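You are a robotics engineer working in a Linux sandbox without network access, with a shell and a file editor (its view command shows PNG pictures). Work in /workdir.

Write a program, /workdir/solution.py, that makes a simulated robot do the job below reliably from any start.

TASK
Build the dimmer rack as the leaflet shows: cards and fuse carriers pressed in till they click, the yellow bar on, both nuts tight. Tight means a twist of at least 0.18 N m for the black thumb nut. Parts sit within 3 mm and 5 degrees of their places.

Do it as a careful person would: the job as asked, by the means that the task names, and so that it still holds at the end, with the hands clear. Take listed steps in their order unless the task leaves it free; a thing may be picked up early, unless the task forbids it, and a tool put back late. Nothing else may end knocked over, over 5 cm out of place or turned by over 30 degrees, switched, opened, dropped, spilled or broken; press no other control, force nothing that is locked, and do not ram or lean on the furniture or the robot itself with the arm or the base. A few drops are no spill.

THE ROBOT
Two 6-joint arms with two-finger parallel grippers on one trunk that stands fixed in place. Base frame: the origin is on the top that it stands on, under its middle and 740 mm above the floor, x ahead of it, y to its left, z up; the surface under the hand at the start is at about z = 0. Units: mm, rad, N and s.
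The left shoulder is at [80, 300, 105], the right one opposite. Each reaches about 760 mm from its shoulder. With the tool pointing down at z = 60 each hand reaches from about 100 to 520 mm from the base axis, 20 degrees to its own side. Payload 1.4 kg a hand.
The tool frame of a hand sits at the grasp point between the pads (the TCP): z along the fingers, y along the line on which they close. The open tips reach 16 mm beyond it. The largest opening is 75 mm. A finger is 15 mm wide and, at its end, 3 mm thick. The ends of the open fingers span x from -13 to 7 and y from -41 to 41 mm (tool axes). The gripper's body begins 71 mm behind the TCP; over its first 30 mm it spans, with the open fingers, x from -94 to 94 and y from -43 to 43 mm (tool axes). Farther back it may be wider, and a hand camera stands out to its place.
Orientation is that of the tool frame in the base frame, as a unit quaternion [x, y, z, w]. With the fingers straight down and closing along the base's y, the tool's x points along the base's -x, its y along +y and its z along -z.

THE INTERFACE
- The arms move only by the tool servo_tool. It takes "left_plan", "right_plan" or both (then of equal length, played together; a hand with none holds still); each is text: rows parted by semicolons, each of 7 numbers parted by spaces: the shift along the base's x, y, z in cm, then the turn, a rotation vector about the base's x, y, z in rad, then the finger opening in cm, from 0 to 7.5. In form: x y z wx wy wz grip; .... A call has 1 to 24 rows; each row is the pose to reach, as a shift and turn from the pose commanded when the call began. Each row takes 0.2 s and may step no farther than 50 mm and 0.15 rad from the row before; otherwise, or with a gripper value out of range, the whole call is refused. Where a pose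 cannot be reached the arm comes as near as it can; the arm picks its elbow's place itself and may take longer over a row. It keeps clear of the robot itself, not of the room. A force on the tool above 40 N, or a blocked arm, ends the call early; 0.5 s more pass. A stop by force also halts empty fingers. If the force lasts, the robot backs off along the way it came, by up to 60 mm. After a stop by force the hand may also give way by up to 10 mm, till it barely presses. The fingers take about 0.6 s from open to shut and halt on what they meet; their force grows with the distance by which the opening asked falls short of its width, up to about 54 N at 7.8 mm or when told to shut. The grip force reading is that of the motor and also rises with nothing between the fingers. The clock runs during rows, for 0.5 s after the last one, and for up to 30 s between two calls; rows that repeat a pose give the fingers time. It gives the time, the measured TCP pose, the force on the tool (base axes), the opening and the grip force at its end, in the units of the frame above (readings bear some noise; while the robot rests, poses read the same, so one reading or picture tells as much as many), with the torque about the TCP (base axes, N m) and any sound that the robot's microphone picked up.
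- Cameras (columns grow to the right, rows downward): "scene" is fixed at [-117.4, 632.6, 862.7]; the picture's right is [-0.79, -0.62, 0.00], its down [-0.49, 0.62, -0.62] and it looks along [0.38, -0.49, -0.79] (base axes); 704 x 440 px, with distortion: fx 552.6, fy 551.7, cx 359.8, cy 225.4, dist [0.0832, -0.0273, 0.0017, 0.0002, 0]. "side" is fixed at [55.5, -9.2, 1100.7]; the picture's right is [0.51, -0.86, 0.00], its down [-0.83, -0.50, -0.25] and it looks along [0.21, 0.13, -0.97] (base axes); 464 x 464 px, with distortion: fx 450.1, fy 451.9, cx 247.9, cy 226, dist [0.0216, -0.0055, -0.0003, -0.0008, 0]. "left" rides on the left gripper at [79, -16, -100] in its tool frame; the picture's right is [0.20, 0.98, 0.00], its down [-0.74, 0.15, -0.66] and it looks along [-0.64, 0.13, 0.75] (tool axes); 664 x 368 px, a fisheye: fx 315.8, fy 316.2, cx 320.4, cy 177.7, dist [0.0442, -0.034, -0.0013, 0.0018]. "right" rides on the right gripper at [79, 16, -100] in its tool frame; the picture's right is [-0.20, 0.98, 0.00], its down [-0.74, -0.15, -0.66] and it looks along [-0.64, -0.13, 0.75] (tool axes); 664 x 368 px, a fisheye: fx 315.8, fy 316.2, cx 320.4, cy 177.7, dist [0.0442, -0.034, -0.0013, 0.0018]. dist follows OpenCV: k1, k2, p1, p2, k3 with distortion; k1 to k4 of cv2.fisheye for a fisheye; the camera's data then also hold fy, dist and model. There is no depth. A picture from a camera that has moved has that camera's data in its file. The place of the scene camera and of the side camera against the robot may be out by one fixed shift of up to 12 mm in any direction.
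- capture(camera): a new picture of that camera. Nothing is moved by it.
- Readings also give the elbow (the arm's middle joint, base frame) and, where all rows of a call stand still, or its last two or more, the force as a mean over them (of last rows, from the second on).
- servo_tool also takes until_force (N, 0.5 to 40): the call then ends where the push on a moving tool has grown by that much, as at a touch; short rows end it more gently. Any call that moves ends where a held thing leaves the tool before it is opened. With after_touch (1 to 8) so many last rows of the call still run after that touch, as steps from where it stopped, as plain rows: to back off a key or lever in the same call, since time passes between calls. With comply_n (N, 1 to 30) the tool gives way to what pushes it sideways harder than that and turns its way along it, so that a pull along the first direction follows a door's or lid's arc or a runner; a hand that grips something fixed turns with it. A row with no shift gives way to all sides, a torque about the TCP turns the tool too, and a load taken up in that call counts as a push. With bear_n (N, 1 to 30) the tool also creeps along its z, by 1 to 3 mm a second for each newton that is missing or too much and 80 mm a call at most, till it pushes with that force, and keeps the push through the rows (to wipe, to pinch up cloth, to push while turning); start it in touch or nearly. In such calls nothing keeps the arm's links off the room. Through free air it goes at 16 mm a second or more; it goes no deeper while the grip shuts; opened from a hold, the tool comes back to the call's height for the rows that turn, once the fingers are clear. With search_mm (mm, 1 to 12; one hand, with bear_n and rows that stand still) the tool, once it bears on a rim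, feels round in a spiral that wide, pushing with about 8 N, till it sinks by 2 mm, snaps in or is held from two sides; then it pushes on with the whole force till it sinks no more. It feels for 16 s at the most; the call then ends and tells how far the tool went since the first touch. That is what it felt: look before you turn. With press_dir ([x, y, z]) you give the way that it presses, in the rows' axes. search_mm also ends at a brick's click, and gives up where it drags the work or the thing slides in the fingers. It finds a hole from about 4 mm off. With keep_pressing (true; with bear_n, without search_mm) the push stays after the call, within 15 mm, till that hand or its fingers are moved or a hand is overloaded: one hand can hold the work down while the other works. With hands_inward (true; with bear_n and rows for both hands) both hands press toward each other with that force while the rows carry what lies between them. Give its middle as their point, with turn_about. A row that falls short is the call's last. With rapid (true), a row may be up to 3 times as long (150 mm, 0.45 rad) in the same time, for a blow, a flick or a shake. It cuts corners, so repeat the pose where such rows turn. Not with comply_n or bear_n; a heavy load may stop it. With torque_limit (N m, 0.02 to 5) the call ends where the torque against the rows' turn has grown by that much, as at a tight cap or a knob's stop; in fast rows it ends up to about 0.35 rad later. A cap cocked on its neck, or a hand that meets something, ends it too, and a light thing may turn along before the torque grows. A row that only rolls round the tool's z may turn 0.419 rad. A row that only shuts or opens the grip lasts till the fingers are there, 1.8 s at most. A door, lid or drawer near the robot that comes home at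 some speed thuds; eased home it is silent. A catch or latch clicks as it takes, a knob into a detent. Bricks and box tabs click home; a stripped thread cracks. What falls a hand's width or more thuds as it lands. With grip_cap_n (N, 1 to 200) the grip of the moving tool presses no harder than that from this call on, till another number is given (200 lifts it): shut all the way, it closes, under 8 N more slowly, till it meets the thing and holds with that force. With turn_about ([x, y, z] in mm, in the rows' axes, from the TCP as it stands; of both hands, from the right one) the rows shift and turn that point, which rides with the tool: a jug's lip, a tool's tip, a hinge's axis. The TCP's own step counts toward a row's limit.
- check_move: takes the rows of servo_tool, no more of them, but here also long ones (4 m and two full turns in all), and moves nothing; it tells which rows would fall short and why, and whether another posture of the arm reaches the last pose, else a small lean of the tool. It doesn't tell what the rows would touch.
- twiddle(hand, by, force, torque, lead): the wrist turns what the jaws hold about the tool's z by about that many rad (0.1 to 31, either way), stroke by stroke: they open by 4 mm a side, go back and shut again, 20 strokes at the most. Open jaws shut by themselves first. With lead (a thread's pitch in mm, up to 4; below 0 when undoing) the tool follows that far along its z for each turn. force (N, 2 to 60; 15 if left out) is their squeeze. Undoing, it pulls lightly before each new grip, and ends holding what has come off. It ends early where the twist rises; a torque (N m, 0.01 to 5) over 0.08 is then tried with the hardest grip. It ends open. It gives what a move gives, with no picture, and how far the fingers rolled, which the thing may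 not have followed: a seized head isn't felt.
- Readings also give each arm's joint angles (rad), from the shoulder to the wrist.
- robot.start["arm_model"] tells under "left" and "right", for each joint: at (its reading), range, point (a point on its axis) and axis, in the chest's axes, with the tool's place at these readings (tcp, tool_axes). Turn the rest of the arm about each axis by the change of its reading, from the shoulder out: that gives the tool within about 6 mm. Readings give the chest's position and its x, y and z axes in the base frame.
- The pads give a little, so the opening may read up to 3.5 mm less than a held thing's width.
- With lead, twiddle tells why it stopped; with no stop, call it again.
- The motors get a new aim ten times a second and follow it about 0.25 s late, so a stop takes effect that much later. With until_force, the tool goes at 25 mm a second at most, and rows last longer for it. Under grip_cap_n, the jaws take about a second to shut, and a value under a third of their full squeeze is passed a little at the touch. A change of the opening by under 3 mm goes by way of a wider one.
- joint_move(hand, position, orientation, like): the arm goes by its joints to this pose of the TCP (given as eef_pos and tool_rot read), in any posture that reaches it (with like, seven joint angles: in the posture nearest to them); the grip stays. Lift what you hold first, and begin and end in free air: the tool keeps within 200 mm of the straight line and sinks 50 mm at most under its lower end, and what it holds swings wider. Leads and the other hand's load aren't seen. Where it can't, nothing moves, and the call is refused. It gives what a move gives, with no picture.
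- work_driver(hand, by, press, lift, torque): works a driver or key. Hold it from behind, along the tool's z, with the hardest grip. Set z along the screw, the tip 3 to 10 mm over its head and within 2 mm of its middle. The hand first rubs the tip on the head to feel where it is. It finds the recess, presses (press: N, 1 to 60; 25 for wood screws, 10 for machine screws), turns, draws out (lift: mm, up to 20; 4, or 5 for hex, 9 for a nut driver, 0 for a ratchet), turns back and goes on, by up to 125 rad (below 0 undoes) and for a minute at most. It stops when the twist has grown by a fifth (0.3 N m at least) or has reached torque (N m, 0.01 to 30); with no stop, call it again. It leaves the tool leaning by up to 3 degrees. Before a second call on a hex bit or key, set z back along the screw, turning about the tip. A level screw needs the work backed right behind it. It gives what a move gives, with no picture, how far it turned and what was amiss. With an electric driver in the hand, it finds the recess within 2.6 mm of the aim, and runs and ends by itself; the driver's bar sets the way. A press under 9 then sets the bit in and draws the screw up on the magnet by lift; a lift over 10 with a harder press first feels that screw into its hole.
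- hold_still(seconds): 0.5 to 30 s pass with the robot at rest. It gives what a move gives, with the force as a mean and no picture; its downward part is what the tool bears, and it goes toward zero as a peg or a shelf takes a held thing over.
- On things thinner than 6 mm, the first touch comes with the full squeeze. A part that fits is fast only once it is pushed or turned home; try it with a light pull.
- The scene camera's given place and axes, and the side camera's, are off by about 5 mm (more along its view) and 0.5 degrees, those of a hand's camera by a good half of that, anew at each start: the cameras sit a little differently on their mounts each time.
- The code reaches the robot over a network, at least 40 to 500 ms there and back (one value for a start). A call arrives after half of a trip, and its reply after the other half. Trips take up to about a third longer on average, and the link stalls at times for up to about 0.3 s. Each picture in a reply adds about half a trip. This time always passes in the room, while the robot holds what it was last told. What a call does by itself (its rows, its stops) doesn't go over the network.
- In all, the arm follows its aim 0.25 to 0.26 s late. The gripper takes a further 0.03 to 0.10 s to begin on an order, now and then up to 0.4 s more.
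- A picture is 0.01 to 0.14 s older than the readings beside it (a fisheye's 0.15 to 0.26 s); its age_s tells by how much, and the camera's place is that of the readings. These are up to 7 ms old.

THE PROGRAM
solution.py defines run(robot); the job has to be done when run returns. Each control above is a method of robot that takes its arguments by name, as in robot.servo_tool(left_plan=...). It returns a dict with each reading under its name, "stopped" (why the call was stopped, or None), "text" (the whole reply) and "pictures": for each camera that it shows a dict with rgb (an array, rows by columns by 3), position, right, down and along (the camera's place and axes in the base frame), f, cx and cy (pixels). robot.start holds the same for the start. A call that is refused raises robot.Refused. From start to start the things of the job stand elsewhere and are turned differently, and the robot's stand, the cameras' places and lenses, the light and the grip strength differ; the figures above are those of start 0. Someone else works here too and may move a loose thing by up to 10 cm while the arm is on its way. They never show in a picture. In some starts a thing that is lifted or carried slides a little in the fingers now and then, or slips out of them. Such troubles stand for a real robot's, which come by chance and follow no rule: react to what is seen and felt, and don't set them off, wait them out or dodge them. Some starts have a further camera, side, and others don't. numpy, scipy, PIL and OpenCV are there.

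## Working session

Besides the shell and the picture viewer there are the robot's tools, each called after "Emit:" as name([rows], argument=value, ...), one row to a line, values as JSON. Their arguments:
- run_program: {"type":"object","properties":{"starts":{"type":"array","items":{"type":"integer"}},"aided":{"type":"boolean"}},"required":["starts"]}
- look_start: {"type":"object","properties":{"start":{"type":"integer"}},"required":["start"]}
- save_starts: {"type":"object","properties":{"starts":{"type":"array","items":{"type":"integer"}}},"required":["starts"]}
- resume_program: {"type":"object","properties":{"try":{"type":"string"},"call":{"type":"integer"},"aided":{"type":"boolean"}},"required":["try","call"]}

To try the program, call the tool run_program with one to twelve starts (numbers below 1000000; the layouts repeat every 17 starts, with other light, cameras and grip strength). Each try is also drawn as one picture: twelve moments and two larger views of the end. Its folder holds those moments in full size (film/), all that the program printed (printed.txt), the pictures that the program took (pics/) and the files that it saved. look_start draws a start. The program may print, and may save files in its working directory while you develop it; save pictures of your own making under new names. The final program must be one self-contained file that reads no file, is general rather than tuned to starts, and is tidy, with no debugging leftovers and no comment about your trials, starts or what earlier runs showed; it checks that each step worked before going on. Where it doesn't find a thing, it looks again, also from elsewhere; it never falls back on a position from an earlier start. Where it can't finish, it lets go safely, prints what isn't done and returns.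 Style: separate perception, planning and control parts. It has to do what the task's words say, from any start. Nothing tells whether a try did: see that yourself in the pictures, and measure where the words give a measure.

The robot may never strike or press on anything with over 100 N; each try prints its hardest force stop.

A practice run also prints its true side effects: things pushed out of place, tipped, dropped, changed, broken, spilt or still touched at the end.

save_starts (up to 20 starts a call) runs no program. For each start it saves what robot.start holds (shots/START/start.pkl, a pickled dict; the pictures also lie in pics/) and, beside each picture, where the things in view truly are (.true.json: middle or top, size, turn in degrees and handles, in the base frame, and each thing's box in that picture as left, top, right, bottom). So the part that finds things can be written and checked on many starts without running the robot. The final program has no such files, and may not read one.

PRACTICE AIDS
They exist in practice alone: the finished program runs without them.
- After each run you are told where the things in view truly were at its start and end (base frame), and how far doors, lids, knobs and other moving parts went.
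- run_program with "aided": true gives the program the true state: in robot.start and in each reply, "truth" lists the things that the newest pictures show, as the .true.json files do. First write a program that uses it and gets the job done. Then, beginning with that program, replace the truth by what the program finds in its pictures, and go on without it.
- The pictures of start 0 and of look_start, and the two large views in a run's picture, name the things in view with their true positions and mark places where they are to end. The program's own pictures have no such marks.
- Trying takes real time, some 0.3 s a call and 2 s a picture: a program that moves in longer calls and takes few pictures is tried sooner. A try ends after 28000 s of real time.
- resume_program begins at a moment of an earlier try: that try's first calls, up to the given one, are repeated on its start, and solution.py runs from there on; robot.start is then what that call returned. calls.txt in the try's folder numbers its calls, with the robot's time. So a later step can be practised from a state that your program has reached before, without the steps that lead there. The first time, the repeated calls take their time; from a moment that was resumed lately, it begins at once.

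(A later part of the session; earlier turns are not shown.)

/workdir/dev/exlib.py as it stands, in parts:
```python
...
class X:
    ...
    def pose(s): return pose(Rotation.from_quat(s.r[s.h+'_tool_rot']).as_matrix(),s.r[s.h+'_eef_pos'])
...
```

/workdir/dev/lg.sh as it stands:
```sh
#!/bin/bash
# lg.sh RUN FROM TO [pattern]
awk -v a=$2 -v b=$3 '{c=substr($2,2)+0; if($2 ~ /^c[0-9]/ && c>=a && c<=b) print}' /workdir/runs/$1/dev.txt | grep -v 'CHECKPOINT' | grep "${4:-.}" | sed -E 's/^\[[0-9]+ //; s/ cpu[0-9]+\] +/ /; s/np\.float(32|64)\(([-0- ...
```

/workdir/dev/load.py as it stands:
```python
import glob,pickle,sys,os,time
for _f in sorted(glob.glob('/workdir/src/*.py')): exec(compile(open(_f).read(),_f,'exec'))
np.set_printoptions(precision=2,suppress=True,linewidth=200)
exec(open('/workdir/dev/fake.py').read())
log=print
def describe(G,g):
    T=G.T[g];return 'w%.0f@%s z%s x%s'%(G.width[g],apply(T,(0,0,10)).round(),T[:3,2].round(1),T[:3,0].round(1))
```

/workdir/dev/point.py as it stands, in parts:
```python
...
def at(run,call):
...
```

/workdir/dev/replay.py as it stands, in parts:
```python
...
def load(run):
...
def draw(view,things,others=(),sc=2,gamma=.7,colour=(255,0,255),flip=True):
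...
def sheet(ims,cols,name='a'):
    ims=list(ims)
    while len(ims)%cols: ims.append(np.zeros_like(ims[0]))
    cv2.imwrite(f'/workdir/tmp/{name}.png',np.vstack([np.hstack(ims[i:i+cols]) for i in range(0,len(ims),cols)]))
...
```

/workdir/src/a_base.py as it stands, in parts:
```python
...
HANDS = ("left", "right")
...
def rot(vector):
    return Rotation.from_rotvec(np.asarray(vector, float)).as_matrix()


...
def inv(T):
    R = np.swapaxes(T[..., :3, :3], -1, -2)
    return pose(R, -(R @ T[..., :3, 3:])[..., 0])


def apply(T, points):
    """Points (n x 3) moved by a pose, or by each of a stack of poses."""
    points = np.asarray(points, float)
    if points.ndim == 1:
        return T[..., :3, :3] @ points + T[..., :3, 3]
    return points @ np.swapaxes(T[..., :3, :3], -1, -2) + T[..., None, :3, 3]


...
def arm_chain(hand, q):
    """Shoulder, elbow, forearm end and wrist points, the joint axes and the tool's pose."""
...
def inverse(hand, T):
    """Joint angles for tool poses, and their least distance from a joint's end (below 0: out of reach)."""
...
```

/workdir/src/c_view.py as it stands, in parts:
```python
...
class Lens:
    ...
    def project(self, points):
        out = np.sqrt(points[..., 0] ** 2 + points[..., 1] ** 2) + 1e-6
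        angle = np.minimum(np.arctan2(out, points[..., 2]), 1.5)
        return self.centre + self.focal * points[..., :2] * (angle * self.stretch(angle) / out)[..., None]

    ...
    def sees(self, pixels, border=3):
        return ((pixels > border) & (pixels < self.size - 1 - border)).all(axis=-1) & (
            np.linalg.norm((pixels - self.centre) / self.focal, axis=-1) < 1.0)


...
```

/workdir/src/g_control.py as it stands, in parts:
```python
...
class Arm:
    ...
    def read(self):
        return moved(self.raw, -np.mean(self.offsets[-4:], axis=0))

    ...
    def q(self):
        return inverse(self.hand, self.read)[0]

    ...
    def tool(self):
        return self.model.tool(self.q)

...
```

```bash
cd /workdir; grep -h "leant" runs/*/dev.txt | cut -c1-420; for a in "4 95 104" "6 160 172" "11 415 426"; do set -- $a; W=220 dev/lg.sh 020_start$1 $2 $3 route | cut -d' ' -f4- | tail -1; done; cat > tmp/t1.py <<'E'
exec(open('/workdir/dev/point.py').read())
D=pickle.load(open('runs/020_start0/dev.pkl','rb'));job,sc,_=at('020_start0',613)
for n in (613,614,615,616):
    name,kw,rep=D['calls'][n-1]
    if name=='capture': continue
    for h in HANDS:
        T=pose(Rotation.from_quat(rep[h+'_tool_rot']).as_matrix(),rep[h+'_eef_pos']);q=inverse(h,T)[0];print(n,h,q.round(2),'tcp',sc.models[h].tool(q)[:3,3].round(),'pts',apply(sc.models[h].base,arm_chain(h,q)[0]).round().tolist())
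print([T[:3,3] for b,T in sc.leaflet],sc.models['left'].stand[:3,3])
E
python3 tmp/t1.py
```

```text
[71 c21 v7 cpu2]     servo_tool left {'left_plan': 18} t 52.9 F [1.1, -0.8, -0.5] gap 75.0 0.0 stopped in row 12 (left hand): the arm was blocked (upper arm on something outside); the commanded pose is now the measured one {'the left upper arm leant on something, up to 25 N': '', 'stops so far': 1, 'stopped in row 12 (left hand)': 'the arm was blocked (upper arm on something outside); the commanded pose is now the me
[2532 c599 v163 cpu99]     servo_tool right {'right_plan': 13} t 1325.4 F [0.97, -1.45, 0.73] Mz 0.0 gap 74.7 0.1  {'the right forearm leant on something, up to 23 N': ''}
[2542 c601 v164 cpu103]     servo_tool left {'left_plan': 9} t 1332.2 F [-0.27, 0.61, -0.19] Mz 0.0 gap 22.9 0.1  {'the right forearm leant on something, up to 28 N': ''}
[2547 c603 v165 cpu103]     servo_tool left {'left_plan': 4, 'until_force': 12} t 1334.7 F [0.5, -0.6, 0.0] Mz 0.03 gap 22.9 0.1  {'the right forearm leant on something, up to 24 N': ''}
[2548 c604 v165 cpu103]     servo_tool left {'left_plan': 3} t 1336.0 F [0.8, 0.6, 0.1] Mz 0.0 gap 22.9 0.1  {'the right forearm leant on something, up to 26 N': ''}
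[2549 c605 v165 cpu103]     servo_tool left {'left_plan': 3} t 1337.3 F [0.1, 0.4, 0.3] Mz -0.02 gap 22.9 0.0  {'the right forearm leant on something, up to 23 N': ''}
[2550 c606 v165 cpu103]     servo_tool left {'left_plan': 3} t 1338.6 F [0.1, -0.1, 0.4] Mz 0.01 gap 22.9 0.1  {'the right forearm leant on something, up to 24 N': ''}
[2552 c607 v165 cpu103]     servo_tool left {'left_plan': 7, 'until_force': 12} t 1340.7 F [0.5, -0.8, 0.2] Mz -0.01 gap 22.9 0.1  {'the right forearm leant on something, up to 23 N': ''}
[2553 c608 v165 cpu103]     servo_tool left {'left_plan': 3} t 1342.0 F [0.0, 0.0, -0.5] Mz -0.03 gap 22.9 0.1  {'the right forearm leant on something, up to 23 N': ''}
[2554 c609 v165 cpu103]     servo_tool left {'left_plan': 3} t 1343.3 F [0.5, -0.5, -1.1] Mz 0.01 gap 22.9 0.0  {'the right forearm leant on something, up to 23 N': ''}
[2555 c610 v165 cpu103]     servo_tool left {'left_plan': 3} t 1344.6 F [0.2, 0.2, -0.7] Mz 0.02 gap 22.9 0.0  {'the right forearm leant on something, up to 24 N': ''}
[2558 c611 v165 cpu103]     servo_tool left {'left_plan': 2} t 1345.9 F [-0.09, 0.63, 0.06] Mz -0.02 gap 5.0 53.9  {'the right forearm leant on something, up to 22 N': ''}
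[2561 c612 v165 cpu103]     servo_tool left {'left_plan': 7} t 1348.0 F [0.7, 0.1, -0.6] Mz -0.02 gap 5.0 53.8  {'the right forearm leant on something, up to 23 N': ''}
[2573 c614 v166 cpu104]     servo_tool left {'left_plan': 22} t 1354.6 F [0.05, -0.7, 0.36] Mz 0.0 gap 5.0 54.0  {'the right forearm leant on something, up to 24 N': ''}
[2578 c616 v167 cpu105]     servo_tool right {'right_plan': 15} t 1356.4 F [0.9, -1.1, 0.5] Mz 0.07 gap 31.6 0.0 stopped in row 3 (right hand): the arm was blocked (forearm on something outside); the commanded pose is now the measured one {'the right forearm leant on something, up to 42 N': '', 'hardest press of base, trunk or arm so far': '39 N'}
[2582 c617 v167 cpu105]     servo_tool right {'right_plan': 11} t 1359.3 F [-0.08, -0.05, 0.22] Mz -0.05 gap 74.7 0.0  {'the right forearm leant on something, up to 14 N': '', 'hardest press of base, trunk or arm so far': '39 N'}
power card [-233.34 134.62 50. ] held left pass the power card in slot 1 cost 2.3 w2@[45. 9. 79.] z[ 0. -1. 0.] x[-1. -0. -0.] w11@[10. 0. 90.] z[ 0.9 0. -0.5] x[-0.5 0. -0.9] [-54.87 119.58 275.38]
triac card [-101.15 -195.17 58.45] pick right fit the triac card in slot 2 cost 0.9 w11@[10. 0. 90.] z[ 0.8 0. -0.6] x[-0.6 0. -0.8] False [-21.66 30. 118.43]
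triac card [-210.68 217.71 45.37] held left pass the triac card in slot 5 cost 2.3 w2@[-40. 10. 80.] z[-0.3 -1. 0. ] x[ 1. -0.3 -0. ] w11@[10. 0. 90.] z[ 0.5 0. -0.9] x[-0.9 0. -0.5] [-147.4 239.61 253.37
614 left [-0.07 -0.76  0.83  0.15 -0.55 -1.54] tcp [-53.  41. 297.] pts [[-294.0, 183.0, 104.0], [-478.0, 195.0, 293.0], [-231.0, 178.0, 340.0], [-159.0, 173.0, 325.0]]
614 right [ 0.45 -0.97  0.54  1.41  0.12 -0.64] tcp [-215. -370.  196.] pts [[-305.0, -405.0, 106.0], [-503.0, -498.0, 253.0], [-327.0, -413.0, 411.0], [-288.0, -395.0, 350.0]]
616 left [-0.07 -0.76  0.83  0.15 -0.55 -1.54] tcp [-53.  40. 297.] pts [[-294.0, 183.0, 104.0], [-478.0, 195.0, 293.0], [-231.0, 178.0, 340.0], [-159.0, 173.0, 325.0]]
616 right [ 0.48 -0.97  0.54  1.29  0.1  -0.63] tcp [-195. -359.  209.] pts [[-305.0, -404.0, 106.0], [-500.0, -503.0, 254.0], [-325.0, -412.0, 411.0], [-282.0, -390.0, 355.0]]
[array([285.52,  39.77,   0.  ])] [-386.52 -118.8     0.  ]
```

```bash
cd /workdir; grep -l "upper arm leant" runs/*/dev.txt; python3 - <<'E'
import cv2,numpy as np,glob
a=cv2.imread('shots/0/pics/000_scene.png') if glob.glob('shots/0/pics/000_scene.png') else cv2.imread(glob.glob('shots/0/pics/*scene*.png')[0])
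b=cv2.imread(glob.glob('shots/0/pics/*side*.png')[0])
f=sorted(glob.glob('runs/020_start0/film/*'));print(f)
c=cv2.imread(f[-3]);c=cv2.resize(c,(int(c.shape[1]*464/c.shape[0]),464))
cv2.imwrite('tmp/a.png',np.hstack([cv2.resize(a,(742,464)),b,c]))
E
```

```text
runs/007_start14/dev.txt
['runs/020_start0/film/00_0s.png', 'runs/020_start0/film/01_55s.png', 'runs/020_start0/film/02_93s.png', 'runs/020_start0/film/03_175s.png', 'runs/020_start0/film/04_273s.png', 'runs/020_start0/film/05_388s.png', 'runs/020_start0/film/06_607s.png', 'runs/020_start0/film/07_793s.png', 'runs/020_start0/film/08_981s.png', 'runs/020_start0/film/09_1213s.png', 'runs/020_start0/film/10_1417s.png', 'runs/020_start0/film/11_1689s.png']
```

View /workdir/tmp/a.png

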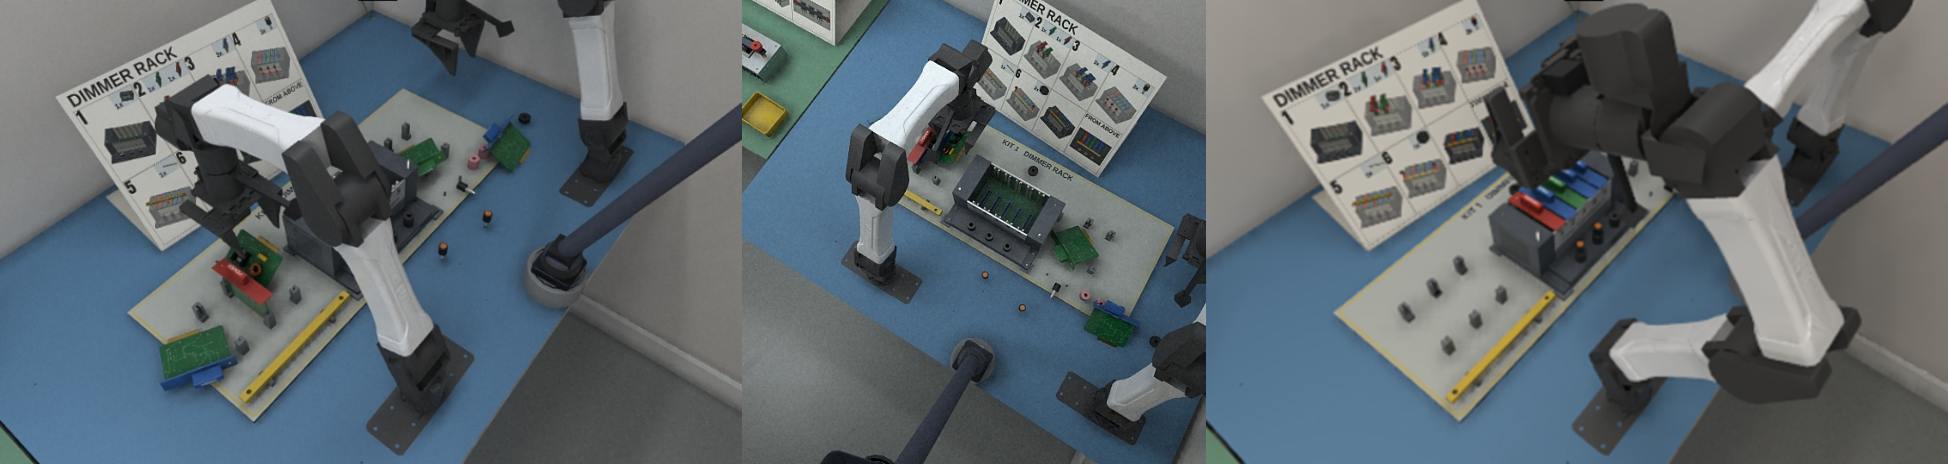

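```bash
cd /workdir; cat > tmp/t2.py <<'E'
exec(open('/workdir/dev/point.py').read())
ims=[]
for s,yb in ((0,115),(4,15)):
  st=pickle.load(open(f'shots/{s}/start.pkl','rb'));p=st['pictures']['scene']
  R=np.array([p['right'],p['down'],p['along']]);K=np.array([[p['f'],0,p['cx']],[0,p['fy'],p['cy']],[0,0,1]])
  im=cv2.resize((255*(p['rgb'][...,::-1]/255)**.7).astype(np.uint8),None,fx=2,fy=2,interpolation=cv2.INTER_CUBIC)
  def line(a,b,c):
    P=(np.linspace(a,b,40)-p['position'])@R.T;px=cv2.projectPoints(P,np.zeros(3),np.zeros(3),K,np.array(p['dist']))[0][:,0]
    for u in px: cv2.circle(im,tuple(int(v) for v in u*2+.5),1,c,-1)
  for y in (-600,): line((-50,y+yb,0),(800,y+yb,0),(255,0,255));line((-500,y+yb,-740),(-50,y+yb,-740),(0,255,255));line((-117,y+yb,-300),(-117,y+yb,400),(0,0,255))
  line((-50,-600+yb,0),(-50,600+yb,0),(255,0,255))
  ims.append(im[:,700:])
sheet(ims,2)
E
python3 tmp/t2.py; W=250 dev/lg.sh 007_start14 20 22 | head -3
```

```text
c21 v7 left {'18} t 52.9 F [1.1, -0.8, -0.5] gap 75.0 0.0 stopped in row 12 (left hand): the arm was blocked (upper arm on something outside) {'the left upper arm leant on something, up to 25 N': '', 'stops so far': 1, 'stopped in row 12 (left hand)'
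c21 v7 Traceback (most recent call last):
```

View /workdir/tmp/a.png

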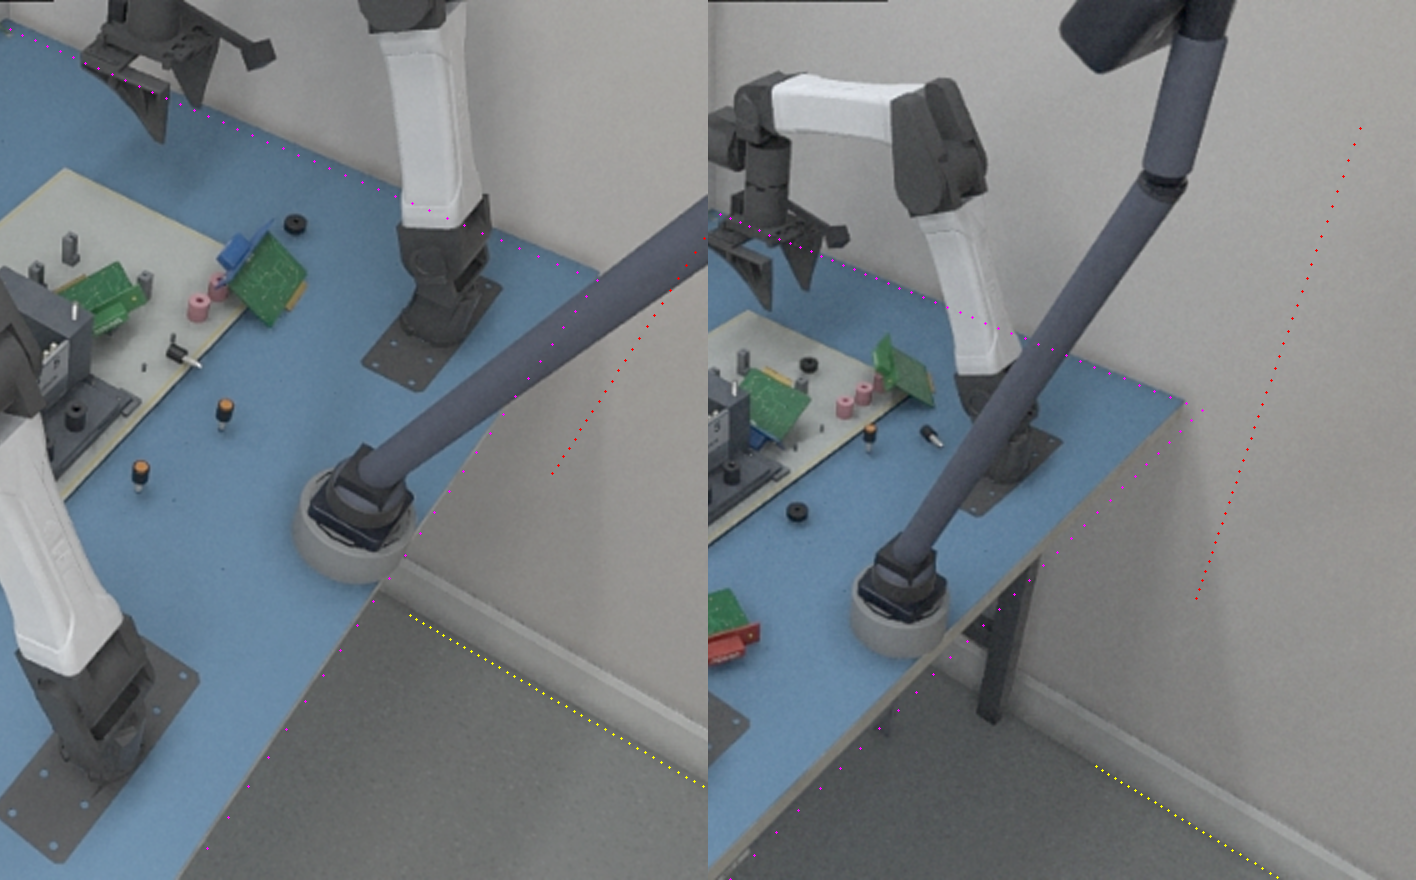

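```bash
cd /workdir; cat > tmp/t3.py <<'E'
exec(open('/workdir/dev/load.py').read())
import glob
rows=[]
for f in sorted(glob.glob('runs/020_start*/dev.pkl'))+['runs/007_start14/dev.pkl']:
    D=pickle.load(open(f,'rb'));B=D['models']['left']['stand'] if 'models' in D else np.eye(4)
    for n,(name,kw,rep) in enumerate(D['calls']):
        if name!='servo_tool': continue
        h='left' if 'left_plan' in kw else 'right';T=pose(Rotation.from_quat(rep[h+'_tool_rot']).as_matrix(),rep[h+'_eef_pos']);q=inverse(h,T)[0];P=arm_chain(h,q)[0]
        lean=any('leant' in k and h in k for k in rep)
        if lean: print(f[5:16],n+1,h,q.round(2),'elbow',P[1].round(),rep[h+'_elbow'],'fore',P[2].round(),'world elbow',apply(B,P[1]).round())
        rows.append((h=='left',lean,*P[1],apply(B,P[1])[1],*q,int(f.split('start')[1].split('/')[0])))
R=np.array(rows);ok=R[R[:,1]==0]
r=ok[ok[:,0]==0];print('right, nearest to wall');print(r[np.argsort(r[:,5])[:14:2],2:].round(2));print('farthest back');print(ok[np.argsort(ok[:,2])[:10:2]].round(2))
E
python3 tmp/t3.py
```

```text
020_start0/ 599 right [ 0.45 -0.97  0.54  1.41  0.12 -0.65] elbow [-118. -386.  254.] [-119.0, -385.9, 254.3] fore [  59. -300.  411.] world elbow [-508. -504.  254.]
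020_start0/ 616 right [ 0.48 -0.97  0.54  1.29  0.1  -0.63] elbow [-115. -391.  255.] [-115.0, -390.9, 255.0] fore [  61. -299.  411.] world elbow [-505. -509.  255.]
020_start0/ 617 right [ 0.32 -0.84  0.63  1.38 -0.27 -1.53] elbow [-108. -356.  280.] [-107.9, -355.9, 280.0] fore [ 107. -285.  391.] world elbow [-498. -474.  280.]
007_start14 21 left [-0.72 -0.53  0.68  1.03  0.48  1.9 ] elbow [-26. 376. 332.] [-25.0, 375.9, 332.2] fore [162. 209. 356.] world elbow [-357.  413.  332.]
right, nearest to wall
[[  13.03 -416.74  325.06 -537.73    1.19   -0.59    0.49    1.27    0.2     0.96    8.  ]
 [  67.51 -410.7   334.23 -530.01    1.64   -0.52    1.05    0.91   -0.54   -1.14    0.  ]
 [ -52.69 -388.61  312.39 -522.2     0.67   -0.67    0.4     0.95   -0.35    0.54    7.  ]
 [-108.12 -379.83  269.97 -513.45    0.44   -0.9     0.6     0.91   -0.24    1.36    7.  ]
 [ -18.14 -391.77  328.49 -512.82    0.87   -0.56    0.93   -0.63    0.49   -0.62    8.  ]
 [ -52.75 -388.69  312.32 -507.08    0.67   -0.67    0.39    0.96   -0.34    0.54    0.  ]
 [  16.66 -369.08  348.69 -502.61    1.01   -0.39    0.82   -0.35    0.58   -1.32    7.  ]]
farthest back
[[   0.      0.   -136.09 -256.87  249.76 -159.27   -0.22   -0.99    0.95    0.78    0.95    1.35    9.  ]
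 [   0.      0.   -130.61 -315.16  263.38 -217.61    0.08   -0.93    1.04    0.45    0.7     1.58    9.  ]
 [   0.      0.   -123.02 -244.87  263.47 -362.72   -0.29   -0.93    1.01    0.98    0.22    1.27    0.  ]
 [   0.      0.   -120.69 -311.04  276.13 -326.87    0.06   -0.87    0.54    1.53   -0.07   -0.6    10.  ]
 [   0.      0.   -119.18 -257.61  272.42  -73.99   -0.23   -0.88    0.76    1.06    0.38   -0.17   11.  ]]
```

```bash
cd /workdir; ls runs/020_start0 | head -20; python3 - <<'E'
exec(open('/workdir/dev/replay.py').read())
import glob
for s in list(range(21))+[34,51]:
    st=pickle.load(open(f'shots/{s}/start.pkl','rb'));print(s,np.round(st['pictures']['scene']['position']).astype(int).tolist(),end='; ')
ims=[]
for run,pt in (('020_start0',(-530,-560,290)),('007_start14',(-380,450,280))):
    sc,views,D=load(run) if run[1]=='2' else (None,[],None);c=[]
    for v in views:
        p=apply(inv(v.camera),np.array(pt,float))
        if v.lens.sees(v.lens.project(p)): c.append((v.number,v.lens.project(p).round()))
    print(run,c)
a=cv2.imread('runs/020_start0/film.png');print(a.shape)
b=cv2.imread(glob.glob('shots/14/pics/*scene*.png')[0]);h=a.shape[0]
a=a[int(h*.6):];a=cv2.resize(a,(int(a.shape[1]*440/a.shape[0]),440))
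cv2.imwrite('tmp/a.png',np.hstack([a,b]))
E
```

```text
calls.txt
dev.pkl
dev.txt
film
film.png
pics
printed.txt
solution.py
0 [-117, 633, 863]; 1 [54, 405, 915]; 2 [-69, 639, 711]; 3 [197, 166, 1129]; 4 [-437, 771, 913]; 5 [668, 465, 910]; 6 [-135, 574, 718]; 7 [-162, -366, 819]; 8 [557, 556, 955]; 9 [-168, 742, 989]; 10 [160, 748, 857]; 11 [-234, 391, 806]; 12 [173, 856, 1230]; 13 [-501, 712, 930]; 14 [-224, 402, 927]; 15 [27, 500, 981]; 16 [-269, 614, 1177]; 17 [-298, -351, 796]; 18 [30, 421, 894]; 19 [-457, 1112, 1152]; 20 [672, 848, 1138]; 34 [-262, 866, 1083]; 51 [-146, 1022, 988]; 020_start0 [(30, array([441., 287.])), (31, array([453., 300.])), (55, array([503., 293.])), (56, array([520., 308.])), (120, array([170., 315.])), (123, array([170., 315.])), (125, array([170., 315.])), (127, array([170., 315.])), (129, array([170., 314.])), (141, array([ 66., 364.])), (142, array([ 63., 359.])), (144, array([ 64., 361.])), (146, array([ 65., 356.])), (150, array([378., 250.]))]
007_start14 []
(1000, 1280, 3)
```

View /workdir/tmp/a.png

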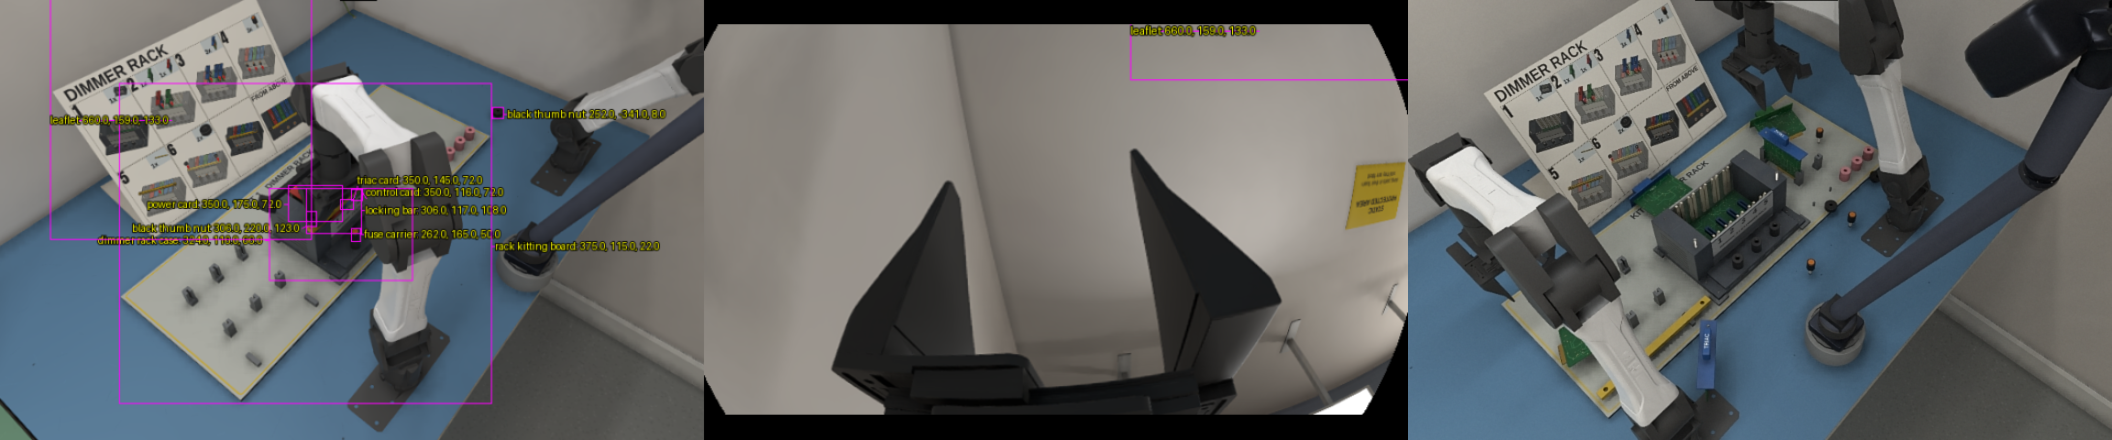

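```bash
cd /workdir; python3 - <<'E'
exec(open('/workdir/dev/replay.py').read())
sc,views,D=load('020_start0');ims=[]
for n in (30,55,120,150):
    v=views[n];im=draw(v,[],sc=1.2,gamma=.6,flip=False)
    for pt,c in (((-530,-560,290),(0,0,255)),):
        u=v.lens.project(apply(inv(v.camera),np.array(pt,float)));cv2.circle(im,tuple(int(x*1.2) for x in u),6,c,1)
    ims.append(im[::-1,::-1])
sheet(ims,2)
D=pickle.load(open('runs/007_start14/dev.pkl','rb'));print(D['calls'][20][2]['left_joint angles'],D['calls'][19][0],[k for k in D['calls'][20][2] if not k.startswith(('left_','right_'))])
E
```

```text
[0.724, -0.532, 0.0, 2.25, 1.035, 2.054, -1.901] capture ['stopped', 'text', 'time', "left joints allow a turn about the tool's z of", 'the left upper arm leant on something, up to 25 N', 'chest position', 'chest axes', 'stops so far', 'stopped in row 12 (left hand)', 'truth']
```

View /workdir/tmp/a.png

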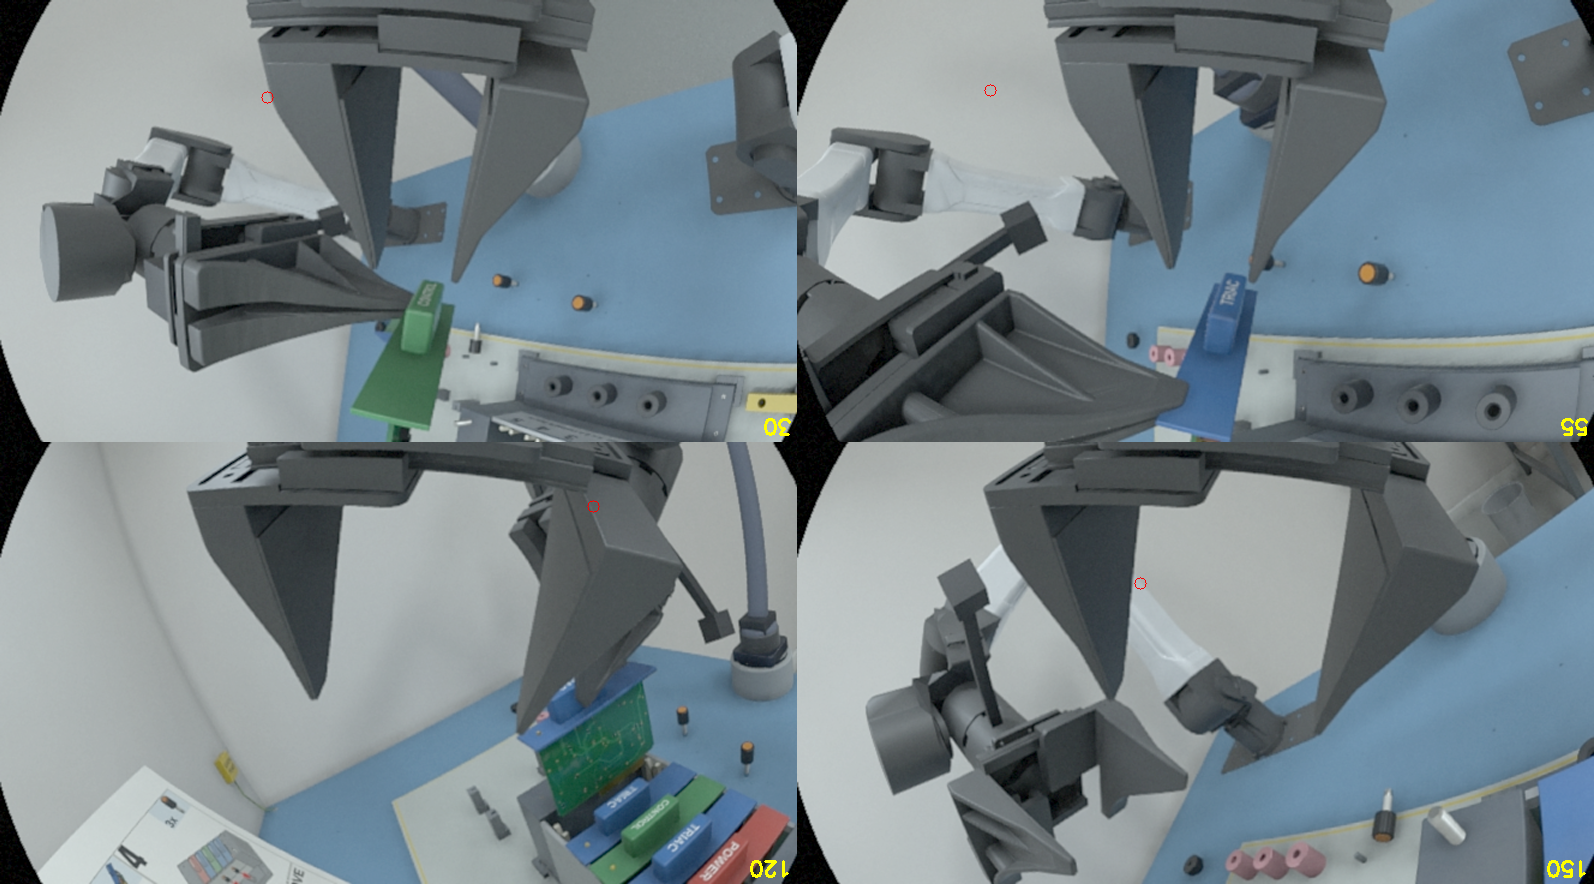

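```bash
cd /workdir; python3 - <<'E'
exec(open('/workdir/dev/load.py').read())
for run,h,ns in (('020_start0','right',(597,599,616,617)),('007_start14','left',(19,21))):
    D=pickle.load(open(f'runs/{run}/dev.pkl','rb'));aim=None
    for n,(name,kw,rep) in enumerate(D['calls'],1):
        if name!='servo_tool': continue
        T=pose(Rotation.from_quat(rep[h+'_tool_rot']).as_matrix(),rep[h+'_eef_pos'])
        if h+'_plan' in kw:
            R=np.array([[float(x) for x in r.split()] for r in kw[h+'_plan'].split(';')])
            if n in ns:
                P=pose(rot(R[:,3:6])@last[:3,:3],last[:3,3]+R[:,:3]*10);Q=inverse(h,P)[0]
                k=int(rep['stopped'].split('row ')[1].split()[0]) if rep['stopped'] else len(Q)
                print(run,n,'from',inverse(h,last)[0].round(2),'rows',Q[max(k-2,0):k].round(2).tolist(),'read',inverse(h,T)[0].round(2))
        last=T
E
```

```text
020_start0 599 from [-0.2  -0.54 -0.48  1.39  0.17  0.04] rows [[0.42, -0.98, 0.54, 1.41, 0.15, -0.69], [0.42, -0.98, 0.54, 1.41, 0.15, -0.69]] read [ 0.45 -0.97  0.54  1.41  0.12 -0.65]
020_start0 616 from [ 0.45 -0.97  0.54  1.41  0.12 -0.64] rows [[0.55, -0.88, 0.55, 1.19, 0.12, -0.68], [0.6, -0.83, 0.55, 1.05, 0.12, -0.72]] read [ 0.48 -0.97  0.54  1.29  0.1  -0.63]
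020_start0 617 from [ 0.48 -0.97  0.54  1.29  0.1  -0.63] rows [[0.31, -0.84, 0.62, 1.39, -0.26, -1.54], [0.31, -0.84, 0.62, 1.39, -0.26, -1.54]] read [ 0.32 -0.84  0.63  1.38 -0.27 -1.53]
007_start14 19 from [ 0.06 -0.62 -0.29  1.29 -0.05  0.02] rows [[0.61, -0.23, 0.34, 1.14, -0.24, 1.89], [0.61, -0.23, 0.34, 1.14, -0.24, 1.89]] read [ 0.6  -0.25  0.34  1.16 -0.23  1.88]
007_start14 21 from [ 0.6  -0.25  0.34  1.16 -0.23  1.88] rows [[-0.83, -0.54, 0.69, 1.04, 0.55, 1.89], [-0.96, -0.56, 0.72, 1.03, 0.62, 1.91]] read [-0.72 -0.53  0.68  1.03  0.48  1.9 ]
```

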